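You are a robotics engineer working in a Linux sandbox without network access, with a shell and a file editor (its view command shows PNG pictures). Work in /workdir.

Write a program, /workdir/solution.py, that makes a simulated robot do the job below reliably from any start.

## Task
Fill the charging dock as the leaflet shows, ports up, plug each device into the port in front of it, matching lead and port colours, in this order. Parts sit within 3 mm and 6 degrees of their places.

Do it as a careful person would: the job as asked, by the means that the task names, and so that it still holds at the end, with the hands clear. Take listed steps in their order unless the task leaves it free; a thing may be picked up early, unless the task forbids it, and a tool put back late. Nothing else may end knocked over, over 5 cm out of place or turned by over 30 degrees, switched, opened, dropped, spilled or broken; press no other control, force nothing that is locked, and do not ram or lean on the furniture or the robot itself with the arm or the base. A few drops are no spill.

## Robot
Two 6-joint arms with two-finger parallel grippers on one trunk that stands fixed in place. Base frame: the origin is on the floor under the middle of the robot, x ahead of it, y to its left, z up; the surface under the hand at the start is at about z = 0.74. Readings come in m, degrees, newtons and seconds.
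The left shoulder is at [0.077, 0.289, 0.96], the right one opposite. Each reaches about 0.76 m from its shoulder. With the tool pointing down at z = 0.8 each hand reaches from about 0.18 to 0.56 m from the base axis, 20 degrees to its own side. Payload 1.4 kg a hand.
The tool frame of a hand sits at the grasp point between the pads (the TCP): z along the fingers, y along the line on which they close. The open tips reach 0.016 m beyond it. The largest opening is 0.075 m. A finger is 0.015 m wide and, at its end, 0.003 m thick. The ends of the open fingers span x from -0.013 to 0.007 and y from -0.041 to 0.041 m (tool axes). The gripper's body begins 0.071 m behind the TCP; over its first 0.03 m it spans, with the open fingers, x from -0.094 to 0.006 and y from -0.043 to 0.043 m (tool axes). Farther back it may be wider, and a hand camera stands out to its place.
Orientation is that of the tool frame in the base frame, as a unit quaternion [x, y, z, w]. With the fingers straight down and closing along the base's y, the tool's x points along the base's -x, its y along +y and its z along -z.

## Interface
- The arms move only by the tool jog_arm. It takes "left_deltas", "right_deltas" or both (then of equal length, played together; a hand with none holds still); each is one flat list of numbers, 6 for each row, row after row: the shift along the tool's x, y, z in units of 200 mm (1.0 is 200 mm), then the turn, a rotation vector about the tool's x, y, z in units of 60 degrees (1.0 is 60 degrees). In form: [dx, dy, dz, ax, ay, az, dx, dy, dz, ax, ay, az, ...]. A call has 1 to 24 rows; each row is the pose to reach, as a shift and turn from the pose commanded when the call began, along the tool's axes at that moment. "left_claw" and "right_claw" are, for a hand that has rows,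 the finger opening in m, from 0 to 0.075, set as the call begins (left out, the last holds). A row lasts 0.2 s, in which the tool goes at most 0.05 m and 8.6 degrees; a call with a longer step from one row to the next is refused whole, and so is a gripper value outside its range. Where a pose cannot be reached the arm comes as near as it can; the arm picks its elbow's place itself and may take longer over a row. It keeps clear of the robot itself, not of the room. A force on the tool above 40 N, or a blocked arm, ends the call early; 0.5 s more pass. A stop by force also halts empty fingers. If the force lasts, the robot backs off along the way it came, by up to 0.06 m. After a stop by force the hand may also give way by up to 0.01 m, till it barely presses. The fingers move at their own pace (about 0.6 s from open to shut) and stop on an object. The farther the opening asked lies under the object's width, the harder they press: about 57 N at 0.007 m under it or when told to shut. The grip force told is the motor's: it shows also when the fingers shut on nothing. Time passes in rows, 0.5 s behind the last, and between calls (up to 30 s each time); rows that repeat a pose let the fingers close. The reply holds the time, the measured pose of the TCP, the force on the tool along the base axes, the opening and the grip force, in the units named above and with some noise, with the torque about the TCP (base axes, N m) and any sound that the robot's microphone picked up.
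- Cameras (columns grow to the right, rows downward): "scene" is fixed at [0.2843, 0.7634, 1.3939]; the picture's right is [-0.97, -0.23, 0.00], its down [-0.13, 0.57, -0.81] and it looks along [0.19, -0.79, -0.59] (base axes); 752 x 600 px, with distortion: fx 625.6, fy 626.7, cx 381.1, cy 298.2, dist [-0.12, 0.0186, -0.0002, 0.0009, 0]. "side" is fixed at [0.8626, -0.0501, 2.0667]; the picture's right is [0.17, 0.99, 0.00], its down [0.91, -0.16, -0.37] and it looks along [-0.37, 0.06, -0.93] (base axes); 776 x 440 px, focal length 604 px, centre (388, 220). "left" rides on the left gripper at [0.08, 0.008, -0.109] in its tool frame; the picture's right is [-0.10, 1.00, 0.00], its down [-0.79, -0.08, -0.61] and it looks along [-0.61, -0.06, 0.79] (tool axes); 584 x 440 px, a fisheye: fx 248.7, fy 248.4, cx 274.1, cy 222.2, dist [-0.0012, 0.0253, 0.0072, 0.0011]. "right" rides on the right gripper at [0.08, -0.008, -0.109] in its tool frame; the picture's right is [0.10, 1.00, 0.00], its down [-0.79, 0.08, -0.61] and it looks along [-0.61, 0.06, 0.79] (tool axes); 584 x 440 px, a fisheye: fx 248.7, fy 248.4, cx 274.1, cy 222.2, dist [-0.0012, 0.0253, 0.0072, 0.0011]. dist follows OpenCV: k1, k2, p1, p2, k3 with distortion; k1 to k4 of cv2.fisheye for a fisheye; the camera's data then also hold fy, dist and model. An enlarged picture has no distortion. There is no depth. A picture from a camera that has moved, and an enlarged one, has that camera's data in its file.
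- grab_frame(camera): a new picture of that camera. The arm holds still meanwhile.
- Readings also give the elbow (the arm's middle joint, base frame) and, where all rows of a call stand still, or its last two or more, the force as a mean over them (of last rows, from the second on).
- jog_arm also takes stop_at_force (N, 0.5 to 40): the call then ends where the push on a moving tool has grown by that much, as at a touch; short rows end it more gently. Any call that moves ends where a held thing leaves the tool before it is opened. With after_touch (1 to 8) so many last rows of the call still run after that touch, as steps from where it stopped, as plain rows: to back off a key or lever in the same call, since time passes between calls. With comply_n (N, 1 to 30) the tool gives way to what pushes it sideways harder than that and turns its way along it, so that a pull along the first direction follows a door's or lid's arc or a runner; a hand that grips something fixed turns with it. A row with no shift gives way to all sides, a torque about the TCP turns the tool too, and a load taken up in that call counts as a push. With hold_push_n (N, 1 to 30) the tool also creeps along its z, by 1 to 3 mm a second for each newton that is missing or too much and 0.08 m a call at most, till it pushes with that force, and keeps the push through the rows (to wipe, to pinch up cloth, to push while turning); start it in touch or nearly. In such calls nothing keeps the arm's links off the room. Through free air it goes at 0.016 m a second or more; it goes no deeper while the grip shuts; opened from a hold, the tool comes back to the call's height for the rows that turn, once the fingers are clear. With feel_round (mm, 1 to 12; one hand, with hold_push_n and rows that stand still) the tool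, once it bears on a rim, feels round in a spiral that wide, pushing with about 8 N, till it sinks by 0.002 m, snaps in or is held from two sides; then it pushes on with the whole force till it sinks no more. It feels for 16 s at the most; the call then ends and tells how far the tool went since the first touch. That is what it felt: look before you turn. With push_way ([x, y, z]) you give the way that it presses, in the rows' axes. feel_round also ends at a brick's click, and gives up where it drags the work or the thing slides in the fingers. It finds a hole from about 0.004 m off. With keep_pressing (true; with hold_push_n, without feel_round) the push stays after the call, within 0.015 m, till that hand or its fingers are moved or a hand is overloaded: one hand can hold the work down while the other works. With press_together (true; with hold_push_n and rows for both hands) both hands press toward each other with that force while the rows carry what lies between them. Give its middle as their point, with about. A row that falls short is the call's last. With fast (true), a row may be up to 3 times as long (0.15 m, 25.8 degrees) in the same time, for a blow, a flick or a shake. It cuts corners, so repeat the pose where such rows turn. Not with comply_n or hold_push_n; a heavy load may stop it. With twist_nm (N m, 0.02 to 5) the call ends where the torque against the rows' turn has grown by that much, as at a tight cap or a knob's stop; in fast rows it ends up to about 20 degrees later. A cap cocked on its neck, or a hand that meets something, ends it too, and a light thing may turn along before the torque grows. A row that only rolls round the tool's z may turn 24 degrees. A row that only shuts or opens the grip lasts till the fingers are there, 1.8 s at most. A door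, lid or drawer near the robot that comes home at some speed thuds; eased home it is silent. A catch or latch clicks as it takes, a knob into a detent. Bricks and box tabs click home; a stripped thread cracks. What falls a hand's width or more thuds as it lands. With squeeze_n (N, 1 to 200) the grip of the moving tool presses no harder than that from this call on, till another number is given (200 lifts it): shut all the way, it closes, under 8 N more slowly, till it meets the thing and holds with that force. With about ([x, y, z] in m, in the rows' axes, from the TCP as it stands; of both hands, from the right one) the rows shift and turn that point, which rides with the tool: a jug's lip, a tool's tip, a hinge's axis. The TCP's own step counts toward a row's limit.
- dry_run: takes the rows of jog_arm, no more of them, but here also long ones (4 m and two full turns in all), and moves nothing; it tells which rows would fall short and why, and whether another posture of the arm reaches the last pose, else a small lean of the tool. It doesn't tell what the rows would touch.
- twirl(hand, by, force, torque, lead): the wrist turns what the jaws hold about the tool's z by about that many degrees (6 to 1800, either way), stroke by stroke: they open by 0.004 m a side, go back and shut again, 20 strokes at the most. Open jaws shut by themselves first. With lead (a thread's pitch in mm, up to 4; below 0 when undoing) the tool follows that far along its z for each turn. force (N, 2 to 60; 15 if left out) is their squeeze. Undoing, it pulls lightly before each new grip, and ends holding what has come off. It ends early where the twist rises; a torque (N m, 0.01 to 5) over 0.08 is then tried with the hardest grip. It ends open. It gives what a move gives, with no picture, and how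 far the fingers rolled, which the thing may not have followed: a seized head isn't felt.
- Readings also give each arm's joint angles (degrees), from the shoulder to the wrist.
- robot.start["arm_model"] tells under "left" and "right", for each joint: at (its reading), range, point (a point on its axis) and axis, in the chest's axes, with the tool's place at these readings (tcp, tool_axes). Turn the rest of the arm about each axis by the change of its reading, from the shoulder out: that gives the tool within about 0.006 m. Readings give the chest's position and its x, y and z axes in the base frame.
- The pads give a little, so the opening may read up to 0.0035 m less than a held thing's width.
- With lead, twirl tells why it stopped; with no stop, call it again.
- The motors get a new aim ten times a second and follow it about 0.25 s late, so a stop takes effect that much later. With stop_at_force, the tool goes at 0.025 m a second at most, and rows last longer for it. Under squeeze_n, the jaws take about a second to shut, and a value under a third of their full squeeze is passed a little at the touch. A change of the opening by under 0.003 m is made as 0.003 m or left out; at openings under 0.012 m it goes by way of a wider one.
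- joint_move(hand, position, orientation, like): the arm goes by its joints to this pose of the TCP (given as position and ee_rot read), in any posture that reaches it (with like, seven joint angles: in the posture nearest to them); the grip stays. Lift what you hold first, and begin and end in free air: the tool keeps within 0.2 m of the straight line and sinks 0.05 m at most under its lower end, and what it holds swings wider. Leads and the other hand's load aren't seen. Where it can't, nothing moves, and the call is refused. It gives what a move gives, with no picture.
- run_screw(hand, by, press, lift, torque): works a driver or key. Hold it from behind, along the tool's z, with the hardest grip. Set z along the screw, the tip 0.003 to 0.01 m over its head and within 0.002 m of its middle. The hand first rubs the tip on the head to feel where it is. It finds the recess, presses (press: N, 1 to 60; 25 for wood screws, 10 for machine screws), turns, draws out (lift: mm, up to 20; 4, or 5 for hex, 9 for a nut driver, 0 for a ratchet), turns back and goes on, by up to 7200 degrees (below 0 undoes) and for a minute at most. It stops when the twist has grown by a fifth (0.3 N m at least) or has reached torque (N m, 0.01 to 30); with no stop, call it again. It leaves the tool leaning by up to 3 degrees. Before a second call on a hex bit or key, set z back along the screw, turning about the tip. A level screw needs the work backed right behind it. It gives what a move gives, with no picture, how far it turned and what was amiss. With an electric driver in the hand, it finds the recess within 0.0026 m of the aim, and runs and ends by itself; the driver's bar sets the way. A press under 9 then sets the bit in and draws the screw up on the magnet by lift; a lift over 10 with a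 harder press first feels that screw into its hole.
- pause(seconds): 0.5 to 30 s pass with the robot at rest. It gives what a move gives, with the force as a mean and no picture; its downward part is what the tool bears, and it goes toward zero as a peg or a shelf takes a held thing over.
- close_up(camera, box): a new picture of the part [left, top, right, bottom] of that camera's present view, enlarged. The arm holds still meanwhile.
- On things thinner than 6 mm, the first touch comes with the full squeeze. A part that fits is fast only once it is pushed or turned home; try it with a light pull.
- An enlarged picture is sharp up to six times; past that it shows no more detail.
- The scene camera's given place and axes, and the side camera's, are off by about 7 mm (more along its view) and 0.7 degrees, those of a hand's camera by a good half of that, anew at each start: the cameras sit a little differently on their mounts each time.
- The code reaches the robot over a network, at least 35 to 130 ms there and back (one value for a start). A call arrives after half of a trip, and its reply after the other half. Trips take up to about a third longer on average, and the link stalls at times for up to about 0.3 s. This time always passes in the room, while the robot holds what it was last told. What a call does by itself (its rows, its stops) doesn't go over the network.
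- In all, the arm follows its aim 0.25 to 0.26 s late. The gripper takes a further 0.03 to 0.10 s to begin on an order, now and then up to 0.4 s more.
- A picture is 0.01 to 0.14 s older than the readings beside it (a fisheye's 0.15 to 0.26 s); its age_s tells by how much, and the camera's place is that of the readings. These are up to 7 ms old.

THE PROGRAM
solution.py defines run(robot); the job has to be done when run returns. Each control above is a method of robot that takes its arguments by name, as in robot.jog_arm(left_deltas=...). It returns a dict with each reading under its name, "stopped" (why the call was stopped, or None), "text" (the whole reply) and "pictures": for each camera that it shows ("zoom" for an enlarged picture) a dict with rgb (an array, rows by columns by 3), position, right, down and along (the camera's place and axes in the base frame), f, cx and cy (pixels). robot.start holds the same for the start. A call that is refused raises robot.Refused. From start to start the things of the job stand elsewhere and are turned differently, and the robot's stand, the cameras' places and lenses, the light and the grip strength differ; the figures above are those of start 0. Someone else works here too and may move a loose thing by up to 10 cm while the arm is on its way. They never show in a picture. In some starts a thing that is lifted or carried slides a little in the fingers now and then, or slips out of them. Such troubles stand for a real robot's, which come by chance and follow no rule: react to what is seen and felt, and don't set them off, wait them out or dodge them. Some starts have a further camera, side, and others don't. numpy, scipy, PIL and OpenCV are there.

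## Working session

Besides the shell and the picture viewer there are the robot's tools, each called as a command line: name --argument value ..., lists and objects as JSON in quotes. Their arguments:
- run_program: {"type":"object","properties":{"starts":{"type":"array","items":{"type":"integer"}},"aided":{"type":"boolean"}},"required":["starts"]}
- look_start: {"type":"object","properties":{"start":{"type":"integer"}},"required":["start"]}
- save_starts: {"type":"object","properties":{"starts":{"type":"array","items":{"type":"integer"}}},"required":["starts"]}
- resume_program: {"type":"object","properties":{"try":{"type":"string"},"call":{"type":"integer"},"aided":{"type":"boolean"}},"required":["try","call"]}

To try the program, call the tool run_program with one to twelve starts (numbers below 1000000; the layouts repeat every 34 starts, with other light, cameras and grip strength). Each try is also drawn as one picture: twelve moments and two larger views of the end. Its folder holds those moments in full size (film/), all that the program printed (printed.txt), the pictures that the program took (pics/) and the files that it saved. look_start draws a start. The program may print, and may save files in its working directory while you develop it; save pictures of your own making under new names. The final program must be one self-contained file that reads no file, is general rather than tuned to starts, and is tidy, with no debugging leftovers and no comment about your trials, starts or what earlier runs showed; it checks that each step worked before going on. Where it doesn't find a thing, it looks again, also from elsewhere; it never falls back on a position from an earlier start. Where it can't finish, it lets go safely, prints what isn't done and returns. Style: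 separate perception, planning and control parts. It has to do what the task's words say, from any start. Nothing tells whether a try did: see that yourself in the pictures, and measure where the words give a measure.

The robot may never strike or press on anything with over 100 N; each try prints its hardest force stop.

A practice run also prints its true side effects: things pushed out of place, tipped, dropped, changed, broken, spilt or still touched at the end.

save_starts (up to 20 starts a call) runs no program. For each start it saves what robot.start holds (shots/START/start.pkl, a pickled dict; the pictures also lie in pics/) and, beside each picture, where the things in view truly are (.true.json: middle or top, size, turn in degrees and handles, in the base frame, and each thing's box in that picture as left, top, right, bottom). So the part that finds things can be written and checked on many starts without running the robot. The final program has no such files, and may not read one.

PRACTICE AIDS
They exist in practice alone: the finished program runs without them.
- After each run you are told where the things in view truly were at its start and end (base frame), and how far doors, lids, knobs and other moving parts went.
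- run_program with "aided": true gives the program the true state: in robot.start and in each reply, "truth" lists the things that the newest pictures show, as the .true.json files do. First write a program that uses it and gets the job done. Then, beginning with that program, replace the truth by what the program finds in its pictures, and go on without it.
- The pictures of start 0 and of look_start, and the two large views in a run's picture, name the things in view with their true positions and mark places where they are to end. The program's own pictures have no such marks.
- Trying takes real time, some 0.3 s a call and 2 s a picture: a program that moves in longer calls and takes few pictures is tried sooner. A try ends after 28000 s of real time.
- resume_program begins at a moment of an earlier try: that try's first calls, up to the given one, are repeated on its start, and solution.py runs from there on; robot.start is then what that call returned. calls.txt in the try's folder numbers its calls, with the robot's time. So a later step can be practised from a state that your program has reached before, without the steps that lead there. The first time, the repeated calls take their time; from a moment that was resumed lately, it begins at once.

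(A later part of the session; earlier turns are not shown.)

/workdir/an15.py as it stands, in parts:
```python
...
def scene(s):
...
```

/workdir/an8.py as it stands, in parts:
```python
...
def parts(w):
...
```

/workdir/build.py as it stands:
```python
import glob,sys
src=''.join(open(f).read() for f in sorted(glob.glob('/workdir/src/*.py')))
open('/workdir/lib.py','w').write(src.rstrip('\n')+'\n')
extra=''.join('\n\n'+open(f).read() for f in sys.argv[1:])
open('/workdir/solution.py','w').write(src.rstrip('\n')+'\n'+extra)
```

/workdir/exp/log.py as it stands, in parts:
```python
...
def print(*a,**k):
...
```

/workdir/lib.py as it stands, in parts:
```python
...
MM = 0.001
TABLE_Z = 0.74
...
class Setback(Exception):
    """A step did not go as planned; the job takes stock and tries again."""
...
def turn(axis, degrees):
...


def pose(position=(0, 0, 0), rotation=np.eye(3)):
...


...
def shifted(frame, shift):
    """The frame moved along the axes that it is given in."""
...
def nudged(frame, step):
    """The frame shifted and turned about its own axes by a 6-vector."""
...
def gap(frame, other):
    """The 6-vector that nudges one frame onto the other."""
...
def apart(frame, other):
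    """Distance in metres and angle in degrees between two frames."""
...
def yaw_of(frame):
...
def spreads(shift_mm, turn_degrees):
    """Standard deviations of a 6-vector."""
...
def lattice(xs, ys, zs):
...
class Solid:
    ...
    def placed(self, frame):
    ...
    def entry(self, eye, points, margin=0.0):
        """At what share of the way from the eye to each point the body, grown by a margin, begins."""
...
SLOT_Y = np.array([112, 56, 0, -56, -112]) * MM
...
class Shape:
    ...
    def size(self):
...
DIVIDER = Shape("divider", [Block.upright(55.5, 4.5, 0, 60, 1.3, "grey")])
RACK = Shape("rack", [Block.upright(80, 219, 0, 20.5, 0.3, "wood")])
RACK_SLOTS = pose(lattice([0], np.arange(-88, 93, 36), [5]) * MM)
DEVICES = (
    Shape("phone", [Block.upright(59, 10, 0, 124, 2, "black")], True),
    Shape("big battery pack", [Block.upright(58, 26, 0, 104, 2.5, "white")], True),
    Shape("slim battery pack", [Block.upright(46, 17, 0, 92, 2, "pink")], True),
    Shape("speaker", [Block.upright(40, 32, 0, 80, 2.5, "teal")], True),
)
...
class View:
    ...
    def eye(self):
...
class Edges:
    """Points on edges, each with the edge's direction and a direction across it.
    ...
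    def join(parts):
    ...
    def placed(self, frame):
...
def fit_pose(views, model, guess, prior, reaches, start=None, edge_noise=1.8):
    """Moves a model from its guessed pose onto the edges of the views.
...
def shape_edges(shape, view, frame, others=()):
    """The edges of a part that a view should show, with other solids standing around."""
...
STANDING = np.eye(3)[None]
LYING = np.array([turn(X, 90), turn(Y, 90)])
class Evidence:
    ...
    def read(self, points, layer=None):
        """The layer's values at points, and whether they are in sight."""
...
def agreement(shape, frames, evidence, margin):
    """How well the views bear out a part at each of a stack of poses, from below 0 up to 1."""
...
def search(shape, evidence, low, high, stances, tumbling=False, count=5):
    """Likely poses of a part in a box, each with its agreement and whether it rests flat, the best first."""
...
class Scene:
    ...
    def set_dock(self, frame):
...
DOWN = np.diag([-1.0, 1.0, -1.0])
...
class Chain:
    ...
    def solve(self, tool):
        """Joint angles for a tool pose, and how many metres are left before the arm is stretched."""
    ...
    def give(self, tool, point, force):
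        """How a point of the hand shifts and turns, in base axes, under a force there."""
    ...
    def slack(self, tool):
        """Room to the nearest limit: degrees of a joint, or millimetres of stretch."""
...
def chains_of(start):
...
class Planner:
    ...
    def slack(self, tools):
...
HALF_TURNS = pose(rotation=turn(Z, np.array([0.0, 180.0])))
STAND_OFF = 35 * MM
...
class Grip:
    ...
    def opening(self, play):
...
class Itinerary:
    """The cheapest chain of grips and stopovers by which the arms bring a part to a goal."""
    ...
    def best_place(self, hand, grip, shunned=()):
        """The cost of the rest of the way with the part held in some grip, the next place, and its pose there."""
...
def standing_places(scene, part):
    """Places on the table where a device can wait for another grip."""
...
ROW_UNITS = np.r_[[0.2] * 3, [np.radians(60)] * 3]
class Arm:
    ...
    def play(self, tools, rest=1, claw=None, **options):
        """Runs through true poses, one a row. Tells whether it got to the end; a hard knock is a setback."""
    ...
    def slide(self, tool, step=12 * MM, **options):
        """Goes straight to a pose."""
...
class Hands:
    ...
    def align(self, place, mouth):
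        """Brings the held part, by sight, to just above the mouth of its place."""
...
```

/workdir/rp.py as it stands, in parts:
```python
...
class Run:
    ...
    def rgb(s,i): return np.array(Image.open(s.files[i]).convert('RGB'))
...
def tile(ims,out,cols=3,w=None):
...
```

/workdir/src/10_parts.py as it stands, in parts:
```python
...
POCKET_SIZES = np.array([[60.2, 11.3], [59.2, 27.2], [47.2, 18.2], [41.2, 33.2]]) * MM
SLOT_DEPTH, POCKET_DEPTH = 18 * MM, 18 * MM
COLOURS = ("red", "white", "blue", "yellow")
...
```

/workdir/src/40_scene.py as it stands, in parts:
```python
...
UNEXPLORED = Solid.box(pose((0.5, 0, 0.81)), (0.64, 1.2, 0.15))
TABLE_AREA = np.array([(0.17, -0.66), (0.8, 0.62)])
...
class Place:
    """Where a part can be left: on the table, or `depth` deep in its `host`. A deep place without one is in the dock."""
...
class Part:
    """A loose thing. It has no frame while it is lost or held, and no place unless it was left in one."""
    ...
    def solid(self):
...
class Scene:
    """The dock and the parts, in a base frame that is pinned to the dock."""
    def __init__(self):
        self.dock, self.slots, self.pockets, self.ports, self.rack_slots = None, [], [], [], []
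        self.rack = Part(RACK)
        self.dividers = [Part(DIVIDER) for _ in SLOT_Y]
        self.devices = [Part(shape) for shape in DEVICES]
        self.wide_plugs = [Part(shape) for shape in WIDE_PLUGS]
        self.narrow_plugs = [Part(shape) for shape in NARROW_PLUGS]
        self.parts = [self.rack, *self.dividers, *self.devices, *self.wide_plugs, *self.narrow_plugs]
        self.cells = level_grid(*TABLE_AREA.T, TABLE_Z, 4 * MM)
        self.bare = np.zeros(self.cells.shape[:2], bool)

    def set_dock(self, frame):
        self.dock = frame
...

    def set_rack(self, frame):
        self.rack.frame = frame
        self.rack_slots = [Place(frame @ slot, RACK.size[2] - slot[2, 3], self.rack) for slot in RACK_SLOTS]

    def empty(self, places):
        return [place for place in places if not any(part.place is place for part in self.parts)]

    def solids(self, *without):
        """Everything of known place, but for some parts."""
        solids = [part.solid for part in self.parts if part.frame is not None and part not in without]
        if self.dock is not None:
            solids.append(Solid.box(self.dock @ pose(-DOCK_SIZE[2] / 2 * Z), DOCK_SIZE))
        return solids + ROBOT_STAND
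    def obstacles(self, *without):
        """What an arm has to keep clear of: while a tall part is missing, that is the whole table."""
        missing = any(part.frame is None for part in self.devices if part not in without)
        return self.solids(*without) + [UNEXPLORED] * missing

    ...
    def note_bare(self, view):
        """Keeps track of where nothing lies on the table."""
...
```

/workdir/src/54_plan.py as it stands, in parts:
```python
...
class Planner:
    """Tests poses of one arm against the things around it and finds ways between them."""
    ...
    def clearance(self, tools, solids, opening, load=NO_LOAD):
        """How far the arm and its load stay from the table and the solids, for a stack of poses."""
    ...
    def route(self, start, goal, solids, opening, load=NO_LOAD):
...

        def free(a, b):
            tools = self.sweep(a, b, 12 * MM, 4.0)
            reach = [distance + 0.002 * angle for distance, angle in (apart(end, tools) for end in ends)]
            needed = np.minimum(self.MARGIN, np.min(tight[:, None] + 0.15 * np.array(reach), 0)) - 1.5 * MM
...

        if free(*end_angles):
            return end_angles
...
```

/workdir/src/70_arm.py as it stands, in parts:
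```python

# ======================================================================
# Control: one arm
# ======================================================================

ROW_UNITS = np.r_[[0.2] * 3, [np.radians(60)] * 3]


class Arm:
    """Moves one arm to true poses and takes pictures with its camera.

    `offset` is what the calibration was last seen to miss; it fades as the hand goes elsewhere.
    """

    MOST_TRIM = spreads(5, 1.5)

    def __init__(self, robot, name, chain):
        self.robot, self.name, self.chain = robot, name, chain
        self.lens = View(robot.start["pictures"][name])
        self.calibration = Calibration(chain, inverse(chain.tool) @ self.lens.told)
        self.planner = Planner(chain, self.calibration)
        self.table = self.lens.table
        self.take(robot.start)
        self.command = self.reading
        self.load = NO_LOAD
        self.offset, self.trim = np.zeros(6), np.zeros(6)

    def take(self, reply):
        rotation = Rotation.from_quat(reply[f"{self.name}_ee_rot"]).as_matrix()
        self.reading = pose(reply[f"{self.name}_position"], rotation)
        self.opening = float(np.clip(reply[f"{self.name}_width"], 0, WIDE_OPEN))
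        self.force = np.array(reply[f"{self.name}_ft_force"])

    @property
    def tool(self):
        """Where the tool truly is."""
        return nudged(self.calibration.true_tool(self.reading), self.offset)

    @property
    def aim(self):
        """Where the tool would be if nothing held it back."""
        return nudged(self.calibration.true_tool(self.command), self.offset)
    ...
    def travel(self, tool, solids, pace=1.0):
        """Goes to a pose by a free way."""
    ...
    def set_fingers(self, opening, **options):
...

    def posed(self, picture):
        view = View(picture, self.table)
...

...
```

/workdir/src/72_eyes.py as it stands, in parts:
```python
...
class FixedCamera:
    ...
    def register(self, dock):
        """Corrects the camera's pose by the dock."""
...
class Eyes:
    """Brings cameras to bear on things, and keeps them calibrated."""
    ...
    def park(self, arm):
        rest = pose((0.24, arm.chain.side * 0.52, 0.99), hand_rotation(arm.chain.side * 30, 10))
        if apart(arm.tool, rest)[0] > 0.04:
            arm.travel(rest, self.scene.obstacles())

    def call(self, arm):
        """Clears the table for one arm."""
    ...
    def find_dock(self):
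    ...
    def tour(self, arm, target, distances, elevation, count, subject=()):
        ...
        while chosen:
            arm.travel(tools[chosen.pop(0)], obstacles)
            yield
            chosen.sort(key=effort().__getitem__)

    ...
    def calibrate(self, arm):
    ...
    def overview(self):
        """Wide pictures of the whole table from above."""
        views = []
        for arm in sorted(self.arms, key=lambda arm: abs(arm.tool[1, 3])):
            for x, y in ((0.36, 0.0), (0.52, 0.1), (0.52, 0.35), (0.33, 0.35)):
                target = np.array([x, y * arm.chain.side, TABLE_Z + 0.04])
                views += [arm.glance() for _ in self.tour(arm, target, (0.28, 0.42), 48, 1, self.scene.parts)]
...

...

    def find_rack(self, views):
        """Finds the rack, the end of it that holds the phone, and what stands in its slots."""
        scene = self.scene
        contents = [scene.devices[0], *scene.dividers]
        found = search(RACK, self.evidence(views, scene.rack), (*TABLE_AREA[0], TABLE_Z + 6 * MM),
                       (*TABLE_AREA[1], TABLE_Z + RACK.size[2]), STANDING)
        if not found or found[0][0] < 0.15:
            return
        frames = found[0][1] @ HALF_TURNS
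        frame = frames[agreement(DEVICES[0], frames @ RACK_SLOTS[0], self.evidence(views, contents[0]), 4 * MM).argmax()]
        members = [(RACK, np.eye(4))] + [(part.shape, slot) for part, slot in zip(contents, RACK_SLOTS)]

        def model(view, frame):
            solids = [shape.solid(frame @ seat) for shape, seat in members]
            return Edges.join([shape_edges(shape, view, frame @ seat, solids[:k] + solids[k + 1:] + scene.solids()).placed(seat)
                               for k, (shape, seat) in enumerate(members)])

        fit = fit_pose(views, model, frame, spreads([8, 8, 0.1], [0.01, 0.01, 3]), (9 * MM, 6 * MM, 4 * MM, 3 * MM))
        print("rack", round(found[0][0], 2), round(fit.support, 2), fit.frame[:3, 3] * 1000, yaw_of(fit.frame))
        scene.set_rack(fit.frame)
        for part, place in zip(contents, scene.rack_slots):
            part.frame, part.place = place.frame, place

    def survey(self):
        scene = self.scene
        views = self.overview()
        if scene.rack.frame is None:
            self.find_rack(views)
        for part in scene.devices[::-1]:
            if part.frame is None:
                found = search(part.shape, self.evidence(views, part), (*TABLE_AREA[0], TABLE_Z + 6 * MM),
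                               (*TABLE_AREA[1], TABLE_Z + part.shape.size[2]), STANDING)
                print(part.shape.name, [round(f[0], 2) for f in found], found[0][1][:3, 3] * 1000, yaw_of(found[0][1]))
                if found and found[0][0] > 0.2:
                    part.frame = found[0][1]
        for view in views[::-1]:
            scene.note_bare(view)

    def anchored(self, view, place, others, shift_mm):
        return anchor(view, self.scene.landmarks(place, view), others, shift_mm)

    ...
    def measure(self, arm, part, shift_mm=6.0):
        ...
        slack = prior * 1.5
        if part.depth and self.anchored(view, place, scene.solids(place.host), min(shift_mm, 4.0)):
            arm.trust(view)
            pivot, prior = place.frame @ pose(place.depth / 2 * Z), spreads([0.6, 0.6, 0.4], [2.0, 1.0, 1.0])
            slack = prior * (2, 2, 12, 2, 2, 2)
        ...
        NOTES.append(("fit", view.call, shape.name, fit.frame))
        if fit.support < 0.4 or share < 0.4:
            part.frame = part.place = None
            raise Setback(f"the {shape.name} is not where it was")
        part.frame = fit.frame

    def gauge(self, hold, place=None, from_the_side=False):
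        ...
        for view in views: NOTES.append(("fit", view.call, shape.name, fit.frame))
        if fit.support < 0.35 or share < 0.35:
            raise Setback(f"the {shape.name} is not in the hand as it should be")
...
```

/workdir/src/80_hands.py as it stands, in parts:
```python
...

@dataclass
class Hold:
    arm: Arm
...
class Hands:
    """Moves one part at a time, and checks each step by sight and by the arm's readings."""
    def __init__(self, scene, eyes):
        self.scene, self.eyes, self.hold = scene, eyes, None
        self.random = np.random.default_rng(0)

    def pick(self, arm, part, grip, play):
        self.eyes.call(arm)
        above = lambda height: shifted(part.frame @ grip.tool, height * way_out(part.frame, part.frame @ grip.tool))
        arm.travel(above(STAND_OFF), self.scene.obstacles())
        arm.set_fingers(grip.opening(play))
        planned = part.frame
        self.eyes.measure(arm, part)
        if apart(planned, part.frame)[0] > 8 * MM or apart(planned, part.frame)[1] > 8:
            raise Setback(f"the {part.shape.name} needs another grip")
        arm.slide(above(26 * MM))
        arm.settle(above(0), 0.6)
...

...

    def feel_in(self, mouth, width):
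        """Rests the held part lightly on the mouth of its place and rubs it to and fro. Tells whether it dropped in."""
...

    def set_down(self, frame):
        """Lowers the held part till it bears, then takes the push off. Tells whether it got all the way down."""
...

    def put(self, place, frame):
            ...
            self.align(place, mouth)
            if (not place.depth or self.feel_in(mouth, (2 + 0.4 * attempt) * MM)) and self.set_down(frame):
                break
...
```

```bash
cd /workdir && cat > an18.py <<'EOF'
from rp import *
from lib import *
def reading(R,h): return pose(R[h+'_position'],Rotation.from_quat(R[h+'_ee_rot']).as_matrix())
for s in (8,15):
    r=Run(f'015_start{s}'); ch=chains_of(r.log[0][2])['left']; l=r.log[-1]
    k=max(i for i in range(len(r.log)-1) if 'left_position' in r.log[i][2]); T=reading(r.log[k][2],'left')
    rows=nudged(T,np.reshape(l[1]['left_deltas'],(-1,6))*ROW_UNITS); print(ch.limits.T, ch.lengths, ch.zero)
    print(np.c_[ch.solve(rows)[0],ch.slack(rows),rows[:,:3,3]])
r=Run('015_start6'); ch=chains_of(r.log[0][2])['right']
for c in (122,123,124,130,131,132):
    R=r.log[c][2]
    if 'right_position' not in R: continue
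    T=reading(R,'right'); tip=T[:3,3]+T[:3,2]*.008-.046*Z
    print(c,T[:3,3]*1000,R['right_ft_force'],[ (lambda g:(g[:3]/g[2],round(1e-3/g[2],2)))(ch.give(T,tip+dx*X,Z)) for dx in (-.028,0,.028)])
EOF
python3 an18.py; python3 - <<'EOF'
import sys; sys.path.insert(0,'/workdir')
import os; os.chdir('/workdir')
from rp import *
r=Run('015_start26'); q=Run('015_start6')
fs=sorted(glob.glob(r.d+'/film/*'))
tile([r.rgb(71),np.array(Image.open(fs[-1]).convert('RGB')),q.rgb(127),q.rgb(126)],'pics/a.png',2,600); print(fs[-3:]); print([(l[2].get('right_ft_force'),l[2].get('stopped')) for l in r.log[67:]])
EOF
```

```text
[[-148.  -88.    2.  -88.    2. -118.]
 [ 173.  118.  175.   88.  178.  118.]] [0.02 0.26 0.25 0.07] [ -0.     0.02  13.75 -13.77  90.     0.  ]
[[ 57.87  49.56  45.14  53.06 121.65  51.26  19.24   0.41  -0.15   0.96]
 [ 60.68  58.8   28.16  68.29 123.67  62.3    4.07   0.39  -0.16   0.95]
 [ 63.45  66.62  13.75  82.24 125.77  73.19  -9.9    0.37  -0.17   0.94]
 [ 66.24  67.37  13.75  88.74 127.99  83.98 -22.55   0.35  -0.18   0.94]
 [ 66.24  67.37  13.75  88.74 127.99  83.98 -22.55   0.35  -0.18   0.94]
 [ 66.24  67.37  13.75  88.74 127.99  83.98 -22.55   0.35  -0.18   0.94]]
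[[-148.  -88.    2.  -88.    2. -118.]
 [ 173.  118.  175.   88.  178.  118.]] [0.02 0.26 0.25 0.07] [ -0.01   0.01  13.75 -13.75  90.     0.01]
[[ 29.65  14.56 106.93   4.65  79.15  11.71  68.07   0.47   0.02   0.96]
 [ 33.51  20.28  97.86  11.67  87.49  15.61  76.33   0.48   0.     0.96]
 [ 37.4   26.07  88.61  18.79  95.86  19.55  69.21   0.48  -0.02   0.95]
 [ 41.32  31.94  79.13  26.06 104.27  23.55  61.94   0.48  -0.04   0.95]
 [ 45.26  37.99  69.26  33.56 112.71  27.6   54.44   0.48  -0.06   0.95]
 [ 49.22  44.33  58.76  41.44 121.18  31.73  39.3    0.48  -0.08   0.94]
 [ 53.19  51.26  47.    50.04 129.66  35.95  21.57   0.47  -0.1    0.94]
 [ 57.17  59.99  31.57  60.64 138.17  40.31   6.23   0.45  -0.12   0.95]
 [ 61.16  69.83  13.75  72.71 146.68  44.91  -6.78   0.44  -0.13   0.95]
 [ 61.16  69.83  13.75  72.71 146.68  44.91  -6.78   0.44  -0.13   0.95]
 [ 61.16  69.83  13.75  72.71 146.68  44.91  -6.78   0.44  -0.13   0.95]]
123 [ 496.5 -200.1  827.6] [-2.7, -1.4, 4.3] [(array([0.93, 0.37, 1.  ]), np.float64(1.47)), (array([1.23, 0.33, 1.  ]), np.float64(1.17)), (array([1.33, 0.28, 1.  ]), np.float64(0.91))]
124 [ 497.7 -201.8  826.6] [-6.9, -1.2, 10.8] [(array([0.89, 0.35, 1.  ]), np.float64(1.47)), (array([1.21, 0.32, 1.  ]), np.float64(1.18)), (array([1.33, 0.27, 1.  ]), np.float64(0.92))]
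130 [ 494.9 -202.1  827.7] [0.6, -0.5, 6.3] [(array([0.97, 0.37, 1.  ]), np.float64(1.47)), (array([1.26, 0.33, 1.  ]), np.float64(1.17)), (array([1.35, 0.28, 1.  ]), np.float64(0.9))]
131 [ 494.6 -200.5  827.6] [2.7, -0.4, 8.1] [(array([0.96, 0.37, 1.  ]), np.float64(1.47)), (array([1.26, 0.33, 1.  ]), np.float64(1.17)), (array([1.35, 0.28, 1.  ]), np.float64(0.9))]
132 [ 495.6 -201.   826.5] [-2.0, -0.7, 12.8] [(array([0.93, 0.36, 1.  ]), np.float64(1.48)), (array([1.24, 0.32, 1.  ]), np.float64(1.18)), (array([1.34, 0.28, 1.  ]), np.float64(0.91))]
['runs/015_start26/film/09_93s.png', 'runs/015_start26/film/10_95s.png', 'runs/015_start26/film/11_117s.png']
[(None, None), ([-3.6, -1.5, 0.4], None), ([-0.7, 0.6, 1.2], None), ([-1.4, -6.0, 1.0], None), (None, None)]
```

View /workdir/pics/a.png

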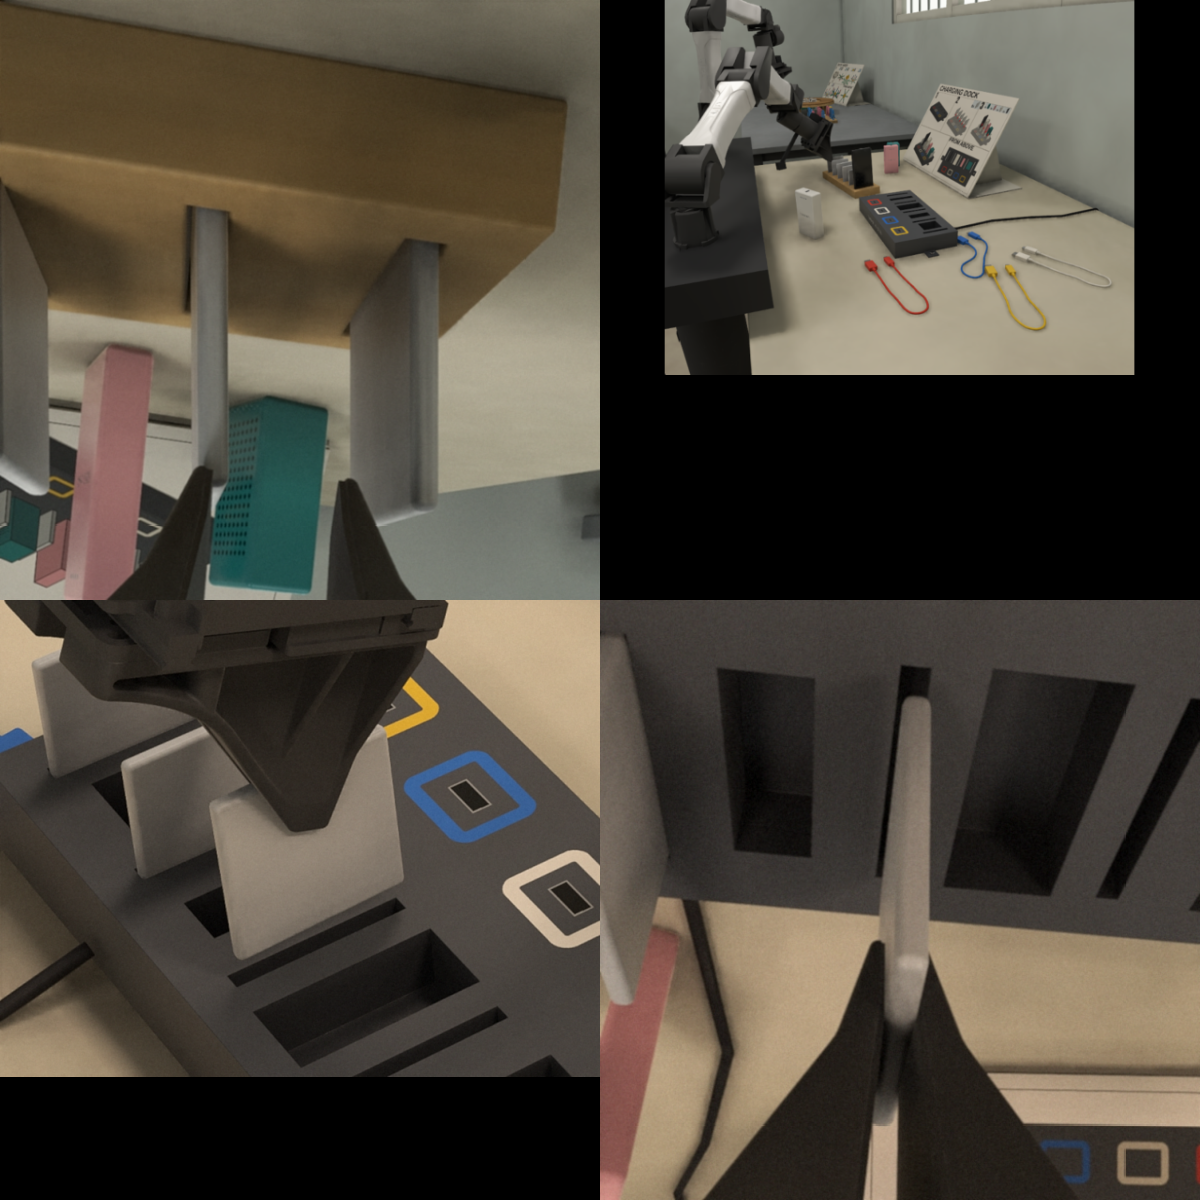

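```bash
cd /workdir && sed -i 's/SLOT_DEPTH, POCKET_DEPTH = 18 \* MM, 18 \* MM/SLOT_DEPTH, POCKET_DEPTH = 16 * MM, 16 * MM/' src/10_parts.py && cat > exp/r4.py <<'EOF'
def go(job,robot):
    H=job.hands; hold=H.hold; arm=hold.arm
    arm.trim=np.zeros(6)
    job.scene.set_dock(job.scene.dock)
    place=min(job.scene.slots,key=lambda p:apart(p.frame,hold.frame)[0])
    frame=min(place.frame@HALF_TURNS,key=lambda f:apart(f,hold.frame)[1]); mouth=shifted(frame,place.depth*Z)
    rng=np.random.default_rng(3)
    for variant in range(3):
        H.align(place,mouth); out=[]
        for k in range(14):
            off=np.r_[rng.uniform(-.8,.8,2),0]*MM
            if variant==0: hs=np.array([3,2,1,0,-1,-2,-3.5,-5,-6.]); w=np.zeros((len(hs),3))
            elif variant==1: hs=np.r_[3,np.arange(1.2,-3,-.25),-4.5,-6]; w=turn(Z,100.*np.arange(len(hs)))@X*1.2*MM; w[-2:]=0
            else: hs=np.r_[3,np.arange(1.2,-3,-.25),-4.5,-6]; w=turn(Z,75.*np.arange(len(hs)))@X*2.0*MM; w[-2:]=0
            arm.play(shifted(mouth@hold.grip.tool,np.vstack([[0*Z,4*MM*Z][k==0:],off+hs[:,None]*MM*Z+w])))
            g=gap(mouth,hold.frame)*U; out.append(f'({off[0]*1000:.1f},{off[1]*1000:.1f})>{g[0]:.1f},{g[1]:.1f},{g[2]:.1f}/{arm.force[2]:.0f}')
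        print('TAP',variant,' '.join(out))
        arm.slide(shifted(mouth@hold.grip.tool,8*MM*Z),4*MM)
EOF
python3 replay.py 015_start6 122 exp/r4.py
```

```text
63419
```

resume_program --try "015_start6" --call 122

```text
start 6: the program ran to its end; ended at 426 s after 57 calls; force stops 0; side effects: cd divider3 is still touched; picture: runs/016_start6/film.png
truly, at the start (base frame, m): dock divider middle [0.392, 0.164, 0.775], turned -82.0 degrees; dock divider middle [0.397, 0.129, 0.775], turned -82.0 degrees; dock divider middle [0.402, 0.093, 0.775], turned -82.0 degrees; dock divider middle [0.407, 0.057, 0.775], turned -82.0 degrees; dock divider middle [0.412, 0.022, 0.775], turned -82.0 degrees; small phone middle [0.417, -0.014, 0.807], turned -82.0 degrees; big battery pack middle [0.502, 0.075, 0.792], turned 157.0 degrees; slim battery pack middle [0.623, -0.28, 0.786], turned -106.0 degrees; pocket speaker middle [0.466, 0.233, 0.78], turned -13.0 degrees; short red lead middle [0.375, -0.553, 0.742]; wide red plug middle [0.384, -0.452, 0.744], turned -17.0 degrees; narrow red plug middle [0.42, -0.464, 0.744], turned -17.0 degrees; short white lead middle [0.658, -0.447, 0.742]; wide white plug middle [0.66, -0.345, 0.744], turned -12.0 degrees; narrow white plug middle [0.696, -0.354, 0.744], turned -12.0 degrees; short blue lead middle [0.556, -0.446, 0.742]
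truly, at the end (base frame, m): dock divider middle [0.502, -0.312, 0.79], turned -90.0 degrees; dock divider middle [0.502, -0.256, 0.79], turned -90.0 degrees; dock divider middle [0.502, -0.2, 0.813], turned -89.0 degrees; dock divider middle [0.407, 0.058, 0.775], turned -82.0 degrees; dock divider middle [0.412, 0.023, 0.775], turned -82.0 degrees; small phone middle [0.417, -0.013, 0.807], turned -82.0 degrees; big battery pack middle [0.502, 0.075, 0.792], turned 157.0 degrees; slim battery pack middle [0.623, -0.28, 0.786], turned -106.0 degrees; pocket speaker middle [0.466, 0.233, 0.78], turned -13.0 degrees; short red lead middle [0.375, -0.553, 0.742]; wide red plug middle [0.384, -0.452, 0.744], turned -17.0 degrees; narrow red plug middle [0.42, -0.464, 0.744], turned -17.0 degrees; short white lead middle [0.658, -0.447, 0.742]; wide white plug middle [0.66, -0.345, 0.744], turned -12.0 degrees; narrow white plug middle [0.696, -0.354, 0.744], turned -12.0 degrees; short blue lead middle [0.556, -0.446, 0.742]
>0.5,0.3,-5.6/1 (0.7,0.2)>3.8,1.1,-0.8/5 (0.2,0.8)>0.4,0.0,-5.1/1 (0.5,0.5)>3.4,1.2,-1.3/6 (-0.7,-0.2)>-0.1,-0.4,-5.5/-0 (-0.7,-0.5)>-0.2,-0.1,-4.4/2 (-0.5,0.6)>-0.3,0.7,-4.5/1 (-0.6,-0.3)>0.3,0.2,-4.7/0 (-0.0,0.6)>2.3,0.8,-1.3/7
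[57] real 174 cpu 2
```

```bash
cd /workdir && grep "TAP\|Error\|Setback" runs/016_start6/out.txt | cut -c1-600; python3 replay.py 015_start12 227 exp/r4.py; grep -n "^\[22[0-9]" runs/015_start12/out.txt | cut -c1-100
```

```text
[18] TAP 0 (-0.7,-0.4)>-0.2,1.0,-4.6/2 (0.5,0.1)>0.4,1.0,-5.4/1 (-0.6,-0.1)>-0.4,0.7,-4.0/1 (-0.0,-0.5)>0.0,-0.3,-4.9/1 (0.4,-0.6)>0.0,-0.3,-4.3/2 (-0.2,0.0)>-0.3,0.2,-4.1/1 (-0.1,0.1)>0.0,0.5,-5.6/0 (0.4,0.7)>-0.2,1.6,-4.7/0 (-0.3,0.2)>-0.2,0.8,-5.3/2 (0.3,-0.3)>0.3,-0.3,-5.5/2 (-0.8,0.8)>-0.3,1.1,-5.1/1 (-0.3,-0.3)>-0.3,0.4,-4.4/2 (0.6,0.1)>0.0,0.8,-4.8/1 (-0.0,0.4)>-0.1,0.8,-5.2/1
[37] TAP 1 (-0.8,0.3)>0.7,1.4,-1.1/8 (-0.2,-0.7)>-0.0,-0.4,-5.0/1 (0.3,0.7)>0.8,-0.1,-1.8/7 (-0.5,0.2)>-0.1,0.4,-4.4/2 (-0.3,0.4)>0.1,-0.2,-4.4/1 (0.4,-0.5)>0.4,-1.0,-5.1/0 (0.5,0.3)>0.3,0.1,-2.5/6 (0.3,0.5)>0.4,-0.0,-2.3/7 (-0.1,0.4)>-0.1,0.2,-4.1/1 (0.6,-0.6)>0.1,-0.7,-6.1/0 (0.6,-0.2)>0.1,0.1,-4.7/0 (-0.0,-0.6)>0.1,-0.5,-6.5/0 (0.3,-0.3)>0.2,-0.5,-4.9/0 (0.6,-0.4)>0.2,-0.4,-4.9/2
[56] TAP 2 (0.1,-0.2)>0.4,-0.6,-4.4/1 (0.2,-0.5)>3.1,0.7,-1.2/6 (-0.5,0.4)>-0.3,-0.3,-5.1/0 (0.4,0.1)>0.2,0.4,-2.0/7 (0.7,-0.5)>0.2,-0.1,-4.8/0 (0.6,-0.5)>0.5,0.3,-5.6/1 (0.7,0.2)>3.8,1.1,-0.8/5 (0.2,0.8)>0.4,0.0,-5.1/1 (0.5,0.5)>3.4,1.2,-1.3/6 (-0.7,-0.2)>-0.1,-0.4,-5.5/-0 (-0.7,-0.5)>-0.2,-0.1,-4.4/2 (-0.5,0.6)>-0.3,0.7,-4.5/1 (-0.6,-0.3)>0.3,0.2,-4.7/0 (-0.0,0.6)>2.3,0.8,-1.3/7
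62787
130:[222]    anchor 0.92 133 [-0.94 -0.12  0.07 -0.1  -0.15 -0.03]
131:[223]    anchor 0.99 212 [-0.11 -0.09 -0.15 -0.    0.06 -0.  ]
132:[224]    anchor 0.99 236 [ 0.02 -0.36  0.11 -0.05  0.07 -0.  ]
133:[224]   gauge divider 3 0.7 141 1.0 [-0.53  0.18  0.04  0.22  0.15  0.43]
134:[224]   align [-0.07  0.85  7.29  0.32  0.43  0.58]
135:[226]    anchor 0.94 132 [-0.4  -1.03  0.38 -0.02 -0.07 -0.1 ]
136:[226]   gauge divider 1 0.84 46 1.0 [ 0.55  0.13  0.62  0.3  -0.12 -0.07]
137:[226]   align [ 0.6   0.51  1.12  0.4   0.08 -0.14]
138:[228]   feel [ 0.7   1.16 -6.75  0.27 -0.07  0.09] [-4.2  4.4  0.5]
139:[229]   down [ 0.06  0.79  1.91 -0.1  -0.68  0.08] [ 4.5 -4.5  7.6]
```

```bash
cd /workdir && python3 - <<'EOF'
p='src/80_hands.py'; s=open(p).read()
s=s.replace('''    def pick(self, arm, part, grip, play):
        self.eyes.call(arm)
''','''    def pick(self, arm, part, grip, play):
        """Takes a part up, unless a close look shows that it needs another grip."""
        self.eyes.call(arm)
''')
s=s.replace('''        arm.travel(above(STAND_OFF), self.scene.obstacles())
        arm.set_fingers(grip.opening(play))
''','''        arm.reopen(grip.opening(play), self.scene.obstacles())
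        arm.travel(above(STAND_OFF), self.scene.obstacles())
''')
s=s.replace('''            raise Setback(f"the {part.shape.name} needs another grip")
''','''            return
''')
a=s.index('    def feel_in('); b=s.index('    def set_down')
s=s[:a]+'''    def tap_in(self, mouth, scatter):
        """Dips the held part into the mouth of its place, each time a little elsewhere, till it goes in."""
        hold = self.hold
        for aside in TAPS * scatter:
            hold.arm.play(shifted(mouth @ hold.grip.tool, aside + np.c_[[4, 3, 2, 1, 0, -1, -2, -3.5, -5, -7]] * MM * Z))
            print("  tap", aside[:2] * 1000, gap(mouth, hold.frame) * U, hold.arm.force)
            if (hold.frame - mouth)[2, 3] < -3.7 * MM:
                return True
        return False

'''+s[b:]
s=s.replace("self.feel_in(mouth, (2 + 0.4 * attempt) * MM)","self.tap_in(mouth, (0.8 + 0.25 * attempt) * MM)")
s=s.replace('''@dataclass
class Hold:''','''TAPS = np.vstack([np.zeros(3), turn(Z, np.array([180, 60, 300, 0, 120, 240])) @ X])


@dataclass
class Hold:''')
s=s.replace("        self.random = np.random.default_rng(0)\n","")
open(p,'w').write(s)

p='src/70_arm.py'; s=open(p).read()
s=s.replace('''    def posed(self, picture):''','''    def reopen(self, opening, solids):
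        """Changes the opening of empty fingers, first rising till they have the room."""
        if abs(opening - self.opening) > 3 * MM:
            tools = shifted(self.aim, lattice((0, -0.03), [0], (0, 0.025, 0.05, 0.09)))
            room = np.min([self.planner.clearance(tools, solids, width) for width in np.linspace(self.opening, opening, 7)], 0)
            best = np.where(self.planner.slack(tools) > 2, np.minimum(room, 7 * MM), -1).argmax()
            if best:
                self.travel(tools[best], solids)
            self.set_fingers(opening)

    def rise(self, solids):
        """Goes up, and a little back if it must, till the hand is well clear."""
        tools = shifted(self.aim, lattice((0, -0.03), [0], np.arange(0, 0.17, 0.02)))
        room = np.minimum(self.planner.clearance(tools, solids, self.opening, self.load), Planner.MARGIN)
        best = np.where(self.planner.slack(tools) > 2, room, -1).argmax()
        if best:
            self.slide(tools[best], 20 * MM)

    def posed(self, picture):''')
open(p,'w').write(s)

p='src/54_plan.py'; s=open(p).read()
s=s.replace('''        if free(*end_angles):''','''        if self.slack(goal) < 0:
            raise Setback("a pose is out of reach")
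        if free(*end_angles):''')
open(p,'w').write(s)

p='src/40_scene.py'; s=open(p).read()
s=s.replace('''        self.dock, self.slots, self.pockets, self.ports, self.rack_slots = None, [], [], [], []
        self.rack = Part(RACK)
        self.dividers = [Part(DIVIDER) for _ in SLOT_Y]
        self.devices = [Part(shape) for shape in DEVICES]
''','''        self.dock, self.slots, self.pockets, self.ports = None, [], [], []
        self.rack = Part(RACK)
        self.rack_slots = [Place(None, RACK.size[2] - slot[2, 3], self.rack) for slot in RACK_SLOTS]
        self.dividers = [Part(DIVIDER, None, place) for place in self.rack_slots[1:]]
        self.devices = [Part(DEVICES[0], None, self.rack_slots[0])] + [Part(shape) for shape in DEVICES[1:]]
''')
a=s.index('    def set_rack'); b=s.index('    def empty')
s=s[:a]+'''    def set_rack(self, frame):
        """Puts the rack somewhere, with all that stands in it."""
        self.rack.frame = frame
        for place, slot in zip(self.rack_slots, RACK_SLOTS):
            place.frame = frame @ slot
        for part in self.within(self.rack_slots):
            part.frame = part.place.frame

    def within(self, places):
        return [part for part in self.parts if part.place in places]

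'''+s[b:]
s=s.replace('''        missing = any(part.frame is None for part in self.devices if part not in without)
        return self.solids(*without) + [UNEXPLORED] * missing''','''        return self.solids(*without) + [UNEXPLORED] * (not self.surveyed)''')
s=s.replace("while a tall part is missing, that is the whole table","till the next survey after a surprise, that is the whole table")
s=s.replace("        self.bare = np.zeros(self.cells.shape[:2], bool)\n","        self.bare = np.zeros(self.cells.shape[:2], bool)\n        self.surveyed = False\n")
open(p,'w').write(s)

p='src/72_eyes.py'; s=open(p).read()
s=s.replace('''            arm.travel(tools[chosen.pop(0)], obstacles)
            yield
''','''            tool = tools[chosen.pop(0)]
            if arm.planner.slack(tool) > 2:
                arm.travel(tool, obstacles)
                yield
''')
s=s.replace('''        if apart(arm.tool, rest)[0] > 0.04:
''','''        if apart(arm.tool, rest)[0] > 0.04:
            if not self.scene.surveyed:
                arm.rise(self.scene.obstacles())
''')
a=s.index('    def find_rack('); b=s.index('    def anchored(')
s=s[:a]+'''    def find_rack(self, views):
        """Finds the rack, and by what stands in it which way round it is."""
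        scene = self.scene
        found = search(RACK, self.evidence(views, scene.rack), (*TABLE_AREA[0], TABLE_Z + 6 * MM),
                       (*TABLE_AREA[1], TABLE_Z + RACK.size[2]), STANDING)
        if not found or found[0][0] < 0.15:
            raise Setback("the rack is nowhere to be seen")
        contents = {part: RACK_SLOTS[scene.rack_slots.index(part.place)] for part in scene.within(scene.rack_slots)}
        frames = found[0][1] @ HALF_TURNS
        scores = sum((agreement(part.shape, frames @ seat, self.evidence(views, part), 4 * MM)
                      for part, seat in contents.items() if part.shape is not DIVIDER), np.zeros(2))
        members = [(RACK, np.eye(4))] + [(part.shape, seat) for part, seat in contents.items()]

        def model(view, frame):
            solids = [shape.solid(frame @ seat) for shape, seat in members]
            return Edges.join([shape_edges(shape, view, frame @ seat, solids[:k] + solids[k + 1:] + scene.solids()).placed(seat)
                               for k, (shape, seat) in enumerate(members)])

        fit = fit_pose(views, model, frames[scores.argmax()], spreads([8, 8, 0.1], [0.01, 0.01, 3]), (9 * MM, 6 * MM, 4 * MM, 3 * MM))
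        print("rack", round(found[0][0], 2), round(fit.support, 2), fit.frame[:3, 3] * 1000, yaw_of(fit.frame))
        scene.set_rack(fit.frame)

    def find(self, views, part):
        """Searches the whole table for a part: first as it would stand, then in any pose."""
        evidence, shape = self.evidence(views, part), part.shape
        corners = (*TABLE_AREA[0], TABLE_Z + 3 * MM), (*TABLE_AREA[1], TABLE_Z + shape.size[2])
        found = search(shape, evidence, *corners, STANDING) if shape is not DIVIDER else []
        if not found or found[0][0] < 0.4:
            found = sorted(found + search(shape, evidence, *corners, LYING, True), key=lambda entry: -entry[0])
        print("find", shape.name, [(round(f[0], 2), f[2]) for f in found[:3]], found and found[0][1][:3, 2:].T * 1000)
        if not found or found[0][0] < 0.2:
            raise Setback(f"the {shape.name} is nowhere to be seen")
        part.frame = found[0][1]

    def survey(self):
        """Finds the rack and all dividers and devices that are not in the dock."""
        scene = self.scene
        views = self.overview()
        loose = [part for part in scene.devices[::-1] + scene.dividers if not part.depth]
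        for part in [scene.rack, *loose, *scene.within(scene.rack_slots)]:
            part.frame = None
        self.find_rack(views)
        for part in loose:
            self.find(views, part)
        for view in views[::-1]:
            scene.note_bare(view)
        scene.surveyed = True

'''+s[b:]
s=s.replace('''        if fit.support < 0.4 or share < 0.4:
            part.frame = part.place = None
''','''        if fit.support < (0.7 if share < 0.4 else 0.4):
            if anchored:
                part.frame = part.place = None
''')
s=s.replace('''        if part.depth and self.anchored(view, place, scene.solids(place.host), min(shift_mm, 4.0)):
''','''        anchored = part.depth and self.anchored(view, place, scene.solids(place.host), min(shift_mm, 4.0))
        if anchored:
''')
s=s.replace("spreads([0.6, 0.6, 0.4], [2.0, 1.0, 1.0])","spreads([0.6, 0.6, 0.4], [2.5, 1.0, 1.0])")
s=s.replace("if fit.support < 0.35 or share < 0.35:","if fit.support < (0.6 if share < 0.35 else 0.35):")
s=s.replace('''        for arm in sorted(self.arms, key=lambda arm: abs(arm.tool[1, 3])):
''','''        for arm in sorted(self.arms, key=lambda arm: abs(arm.tool[1, 3])):
            arm.rise(self.scene.obstacles())
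''')
open(p,'w').write(s)

open('src/90_job.py','w').write('''

# ======================================================================
# The job
# ======================================================================

class Job:
    PATIENCE = 4

    def __init__(self, robot):
        self.arms = [Arm(robot, name, chain) for name, chain in chains_of(robot.start).items()]
        self.scene = Scene()
        self.eyes = Eyes(robot, self.arms, self.scene)
        self.hands = Hands(self.scene, self.eyes)

    def prepare(self):
        if self.scene.dock is None:
            for arm in self.arms:
                self.eyes.park(arm)
            self.eyes.find_dock()
            for camera in self.eyes.fixed:
                camera.register(self.scene.dock)
        for arm in self.arms:
            if len(arm.calibration.sightings) < 6:
                self.eyes.calibrate(arm)
        if not self.scene.surveyed and self.hands.hold is None:
            self.eyes.survey()

    def stopovers(self, part, goal):
        scene = self.scene
        if part.shape is DIVIDER:
            return [place for place in scene.empty(scene.slots + scene.rack_slots[1:]) if place is not goal]
        return standing_places(scene, part)

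    def cheapest(self, parts, goal, choose, good_enough):
        """The best choice for any of some parts: among the direct ways if one is good enough, else with stopovers."""
        planners = [arm.planner for arm in self.arms]
        for direct in (True, False):
            best = min(((*choose(Itinerary(part, [goal], [] if direct else self.stopovers(part, goal), planners,
                                           self.scene.solids(part))), part) for part in parts), key=lambda choice: choice[0])
            if best[0] < good_enough:
                break
        if np.isinf(best[0]):
            raise Setback(f"no way for the {parts[0].shape.name}")
        return best

    def deliver(self, parts, goal):
        """Brings one of some parts into a place."""
        for _ in range(8):
            if self.scene.within([goal]):
                return
            if self.hands.hold is None:
                cost, hand, grip, play, part = self.cheapest(parts, goal, Itinerary.best_grip, 11)
                print("PICK", part.shape.name, round(cost, 1), self.arms[hand].name, Rotation.from_matrix((part.frame @ grip.tool)[:3, :3] @ DOWN).as_euler("ZYX", True), play)
                self.hands.pick(self.arms[hand], part, grip, play)
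            hold = self.hands.hold
            if hold is not None:
                choose = lambda itinerary: itinerary.best_place(self.arms.index(hold.arm), hold.grip)
                cost, place, frame, _ = self.cheapest([hold.part], goal, choose, 6)
                print("PUT", round(cost, 1), place is goal, frame[:3, 3] * 1000)
                self.hands.put(place, frame)
            self.prepare()
        raise Setback(f"the {parts[0].shape.name} does not get to its place")

    def fill_dock(self):
        scene = self.scene
        for index in reversed(range(len(scene.slots))):
            self.deliver([part for part in scene.dividers if part.place not in scene.slots[index:]], scene.slots[index])
        for pocket, device in zip(scene.pockets[::-1], scene.devices[::-1]):
            self.deliver([device], pocket)

    def do(self):
        for _ in range(self.PATIENCE):
            try:
                self.prepare()
                self.fill_dock()
                break
            except Setback as setback:
                print("SETBACK", setback)
                self.scene.surveyed = self.hands.hold is not None
        for arm in self.arms:
            self.eyes.park(arm)


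def run(robot):
    Job(robot).do()
''')
EOF
python3 build.py exp/log.py && python3 -c "import solution"
```

```text
(no output)
```

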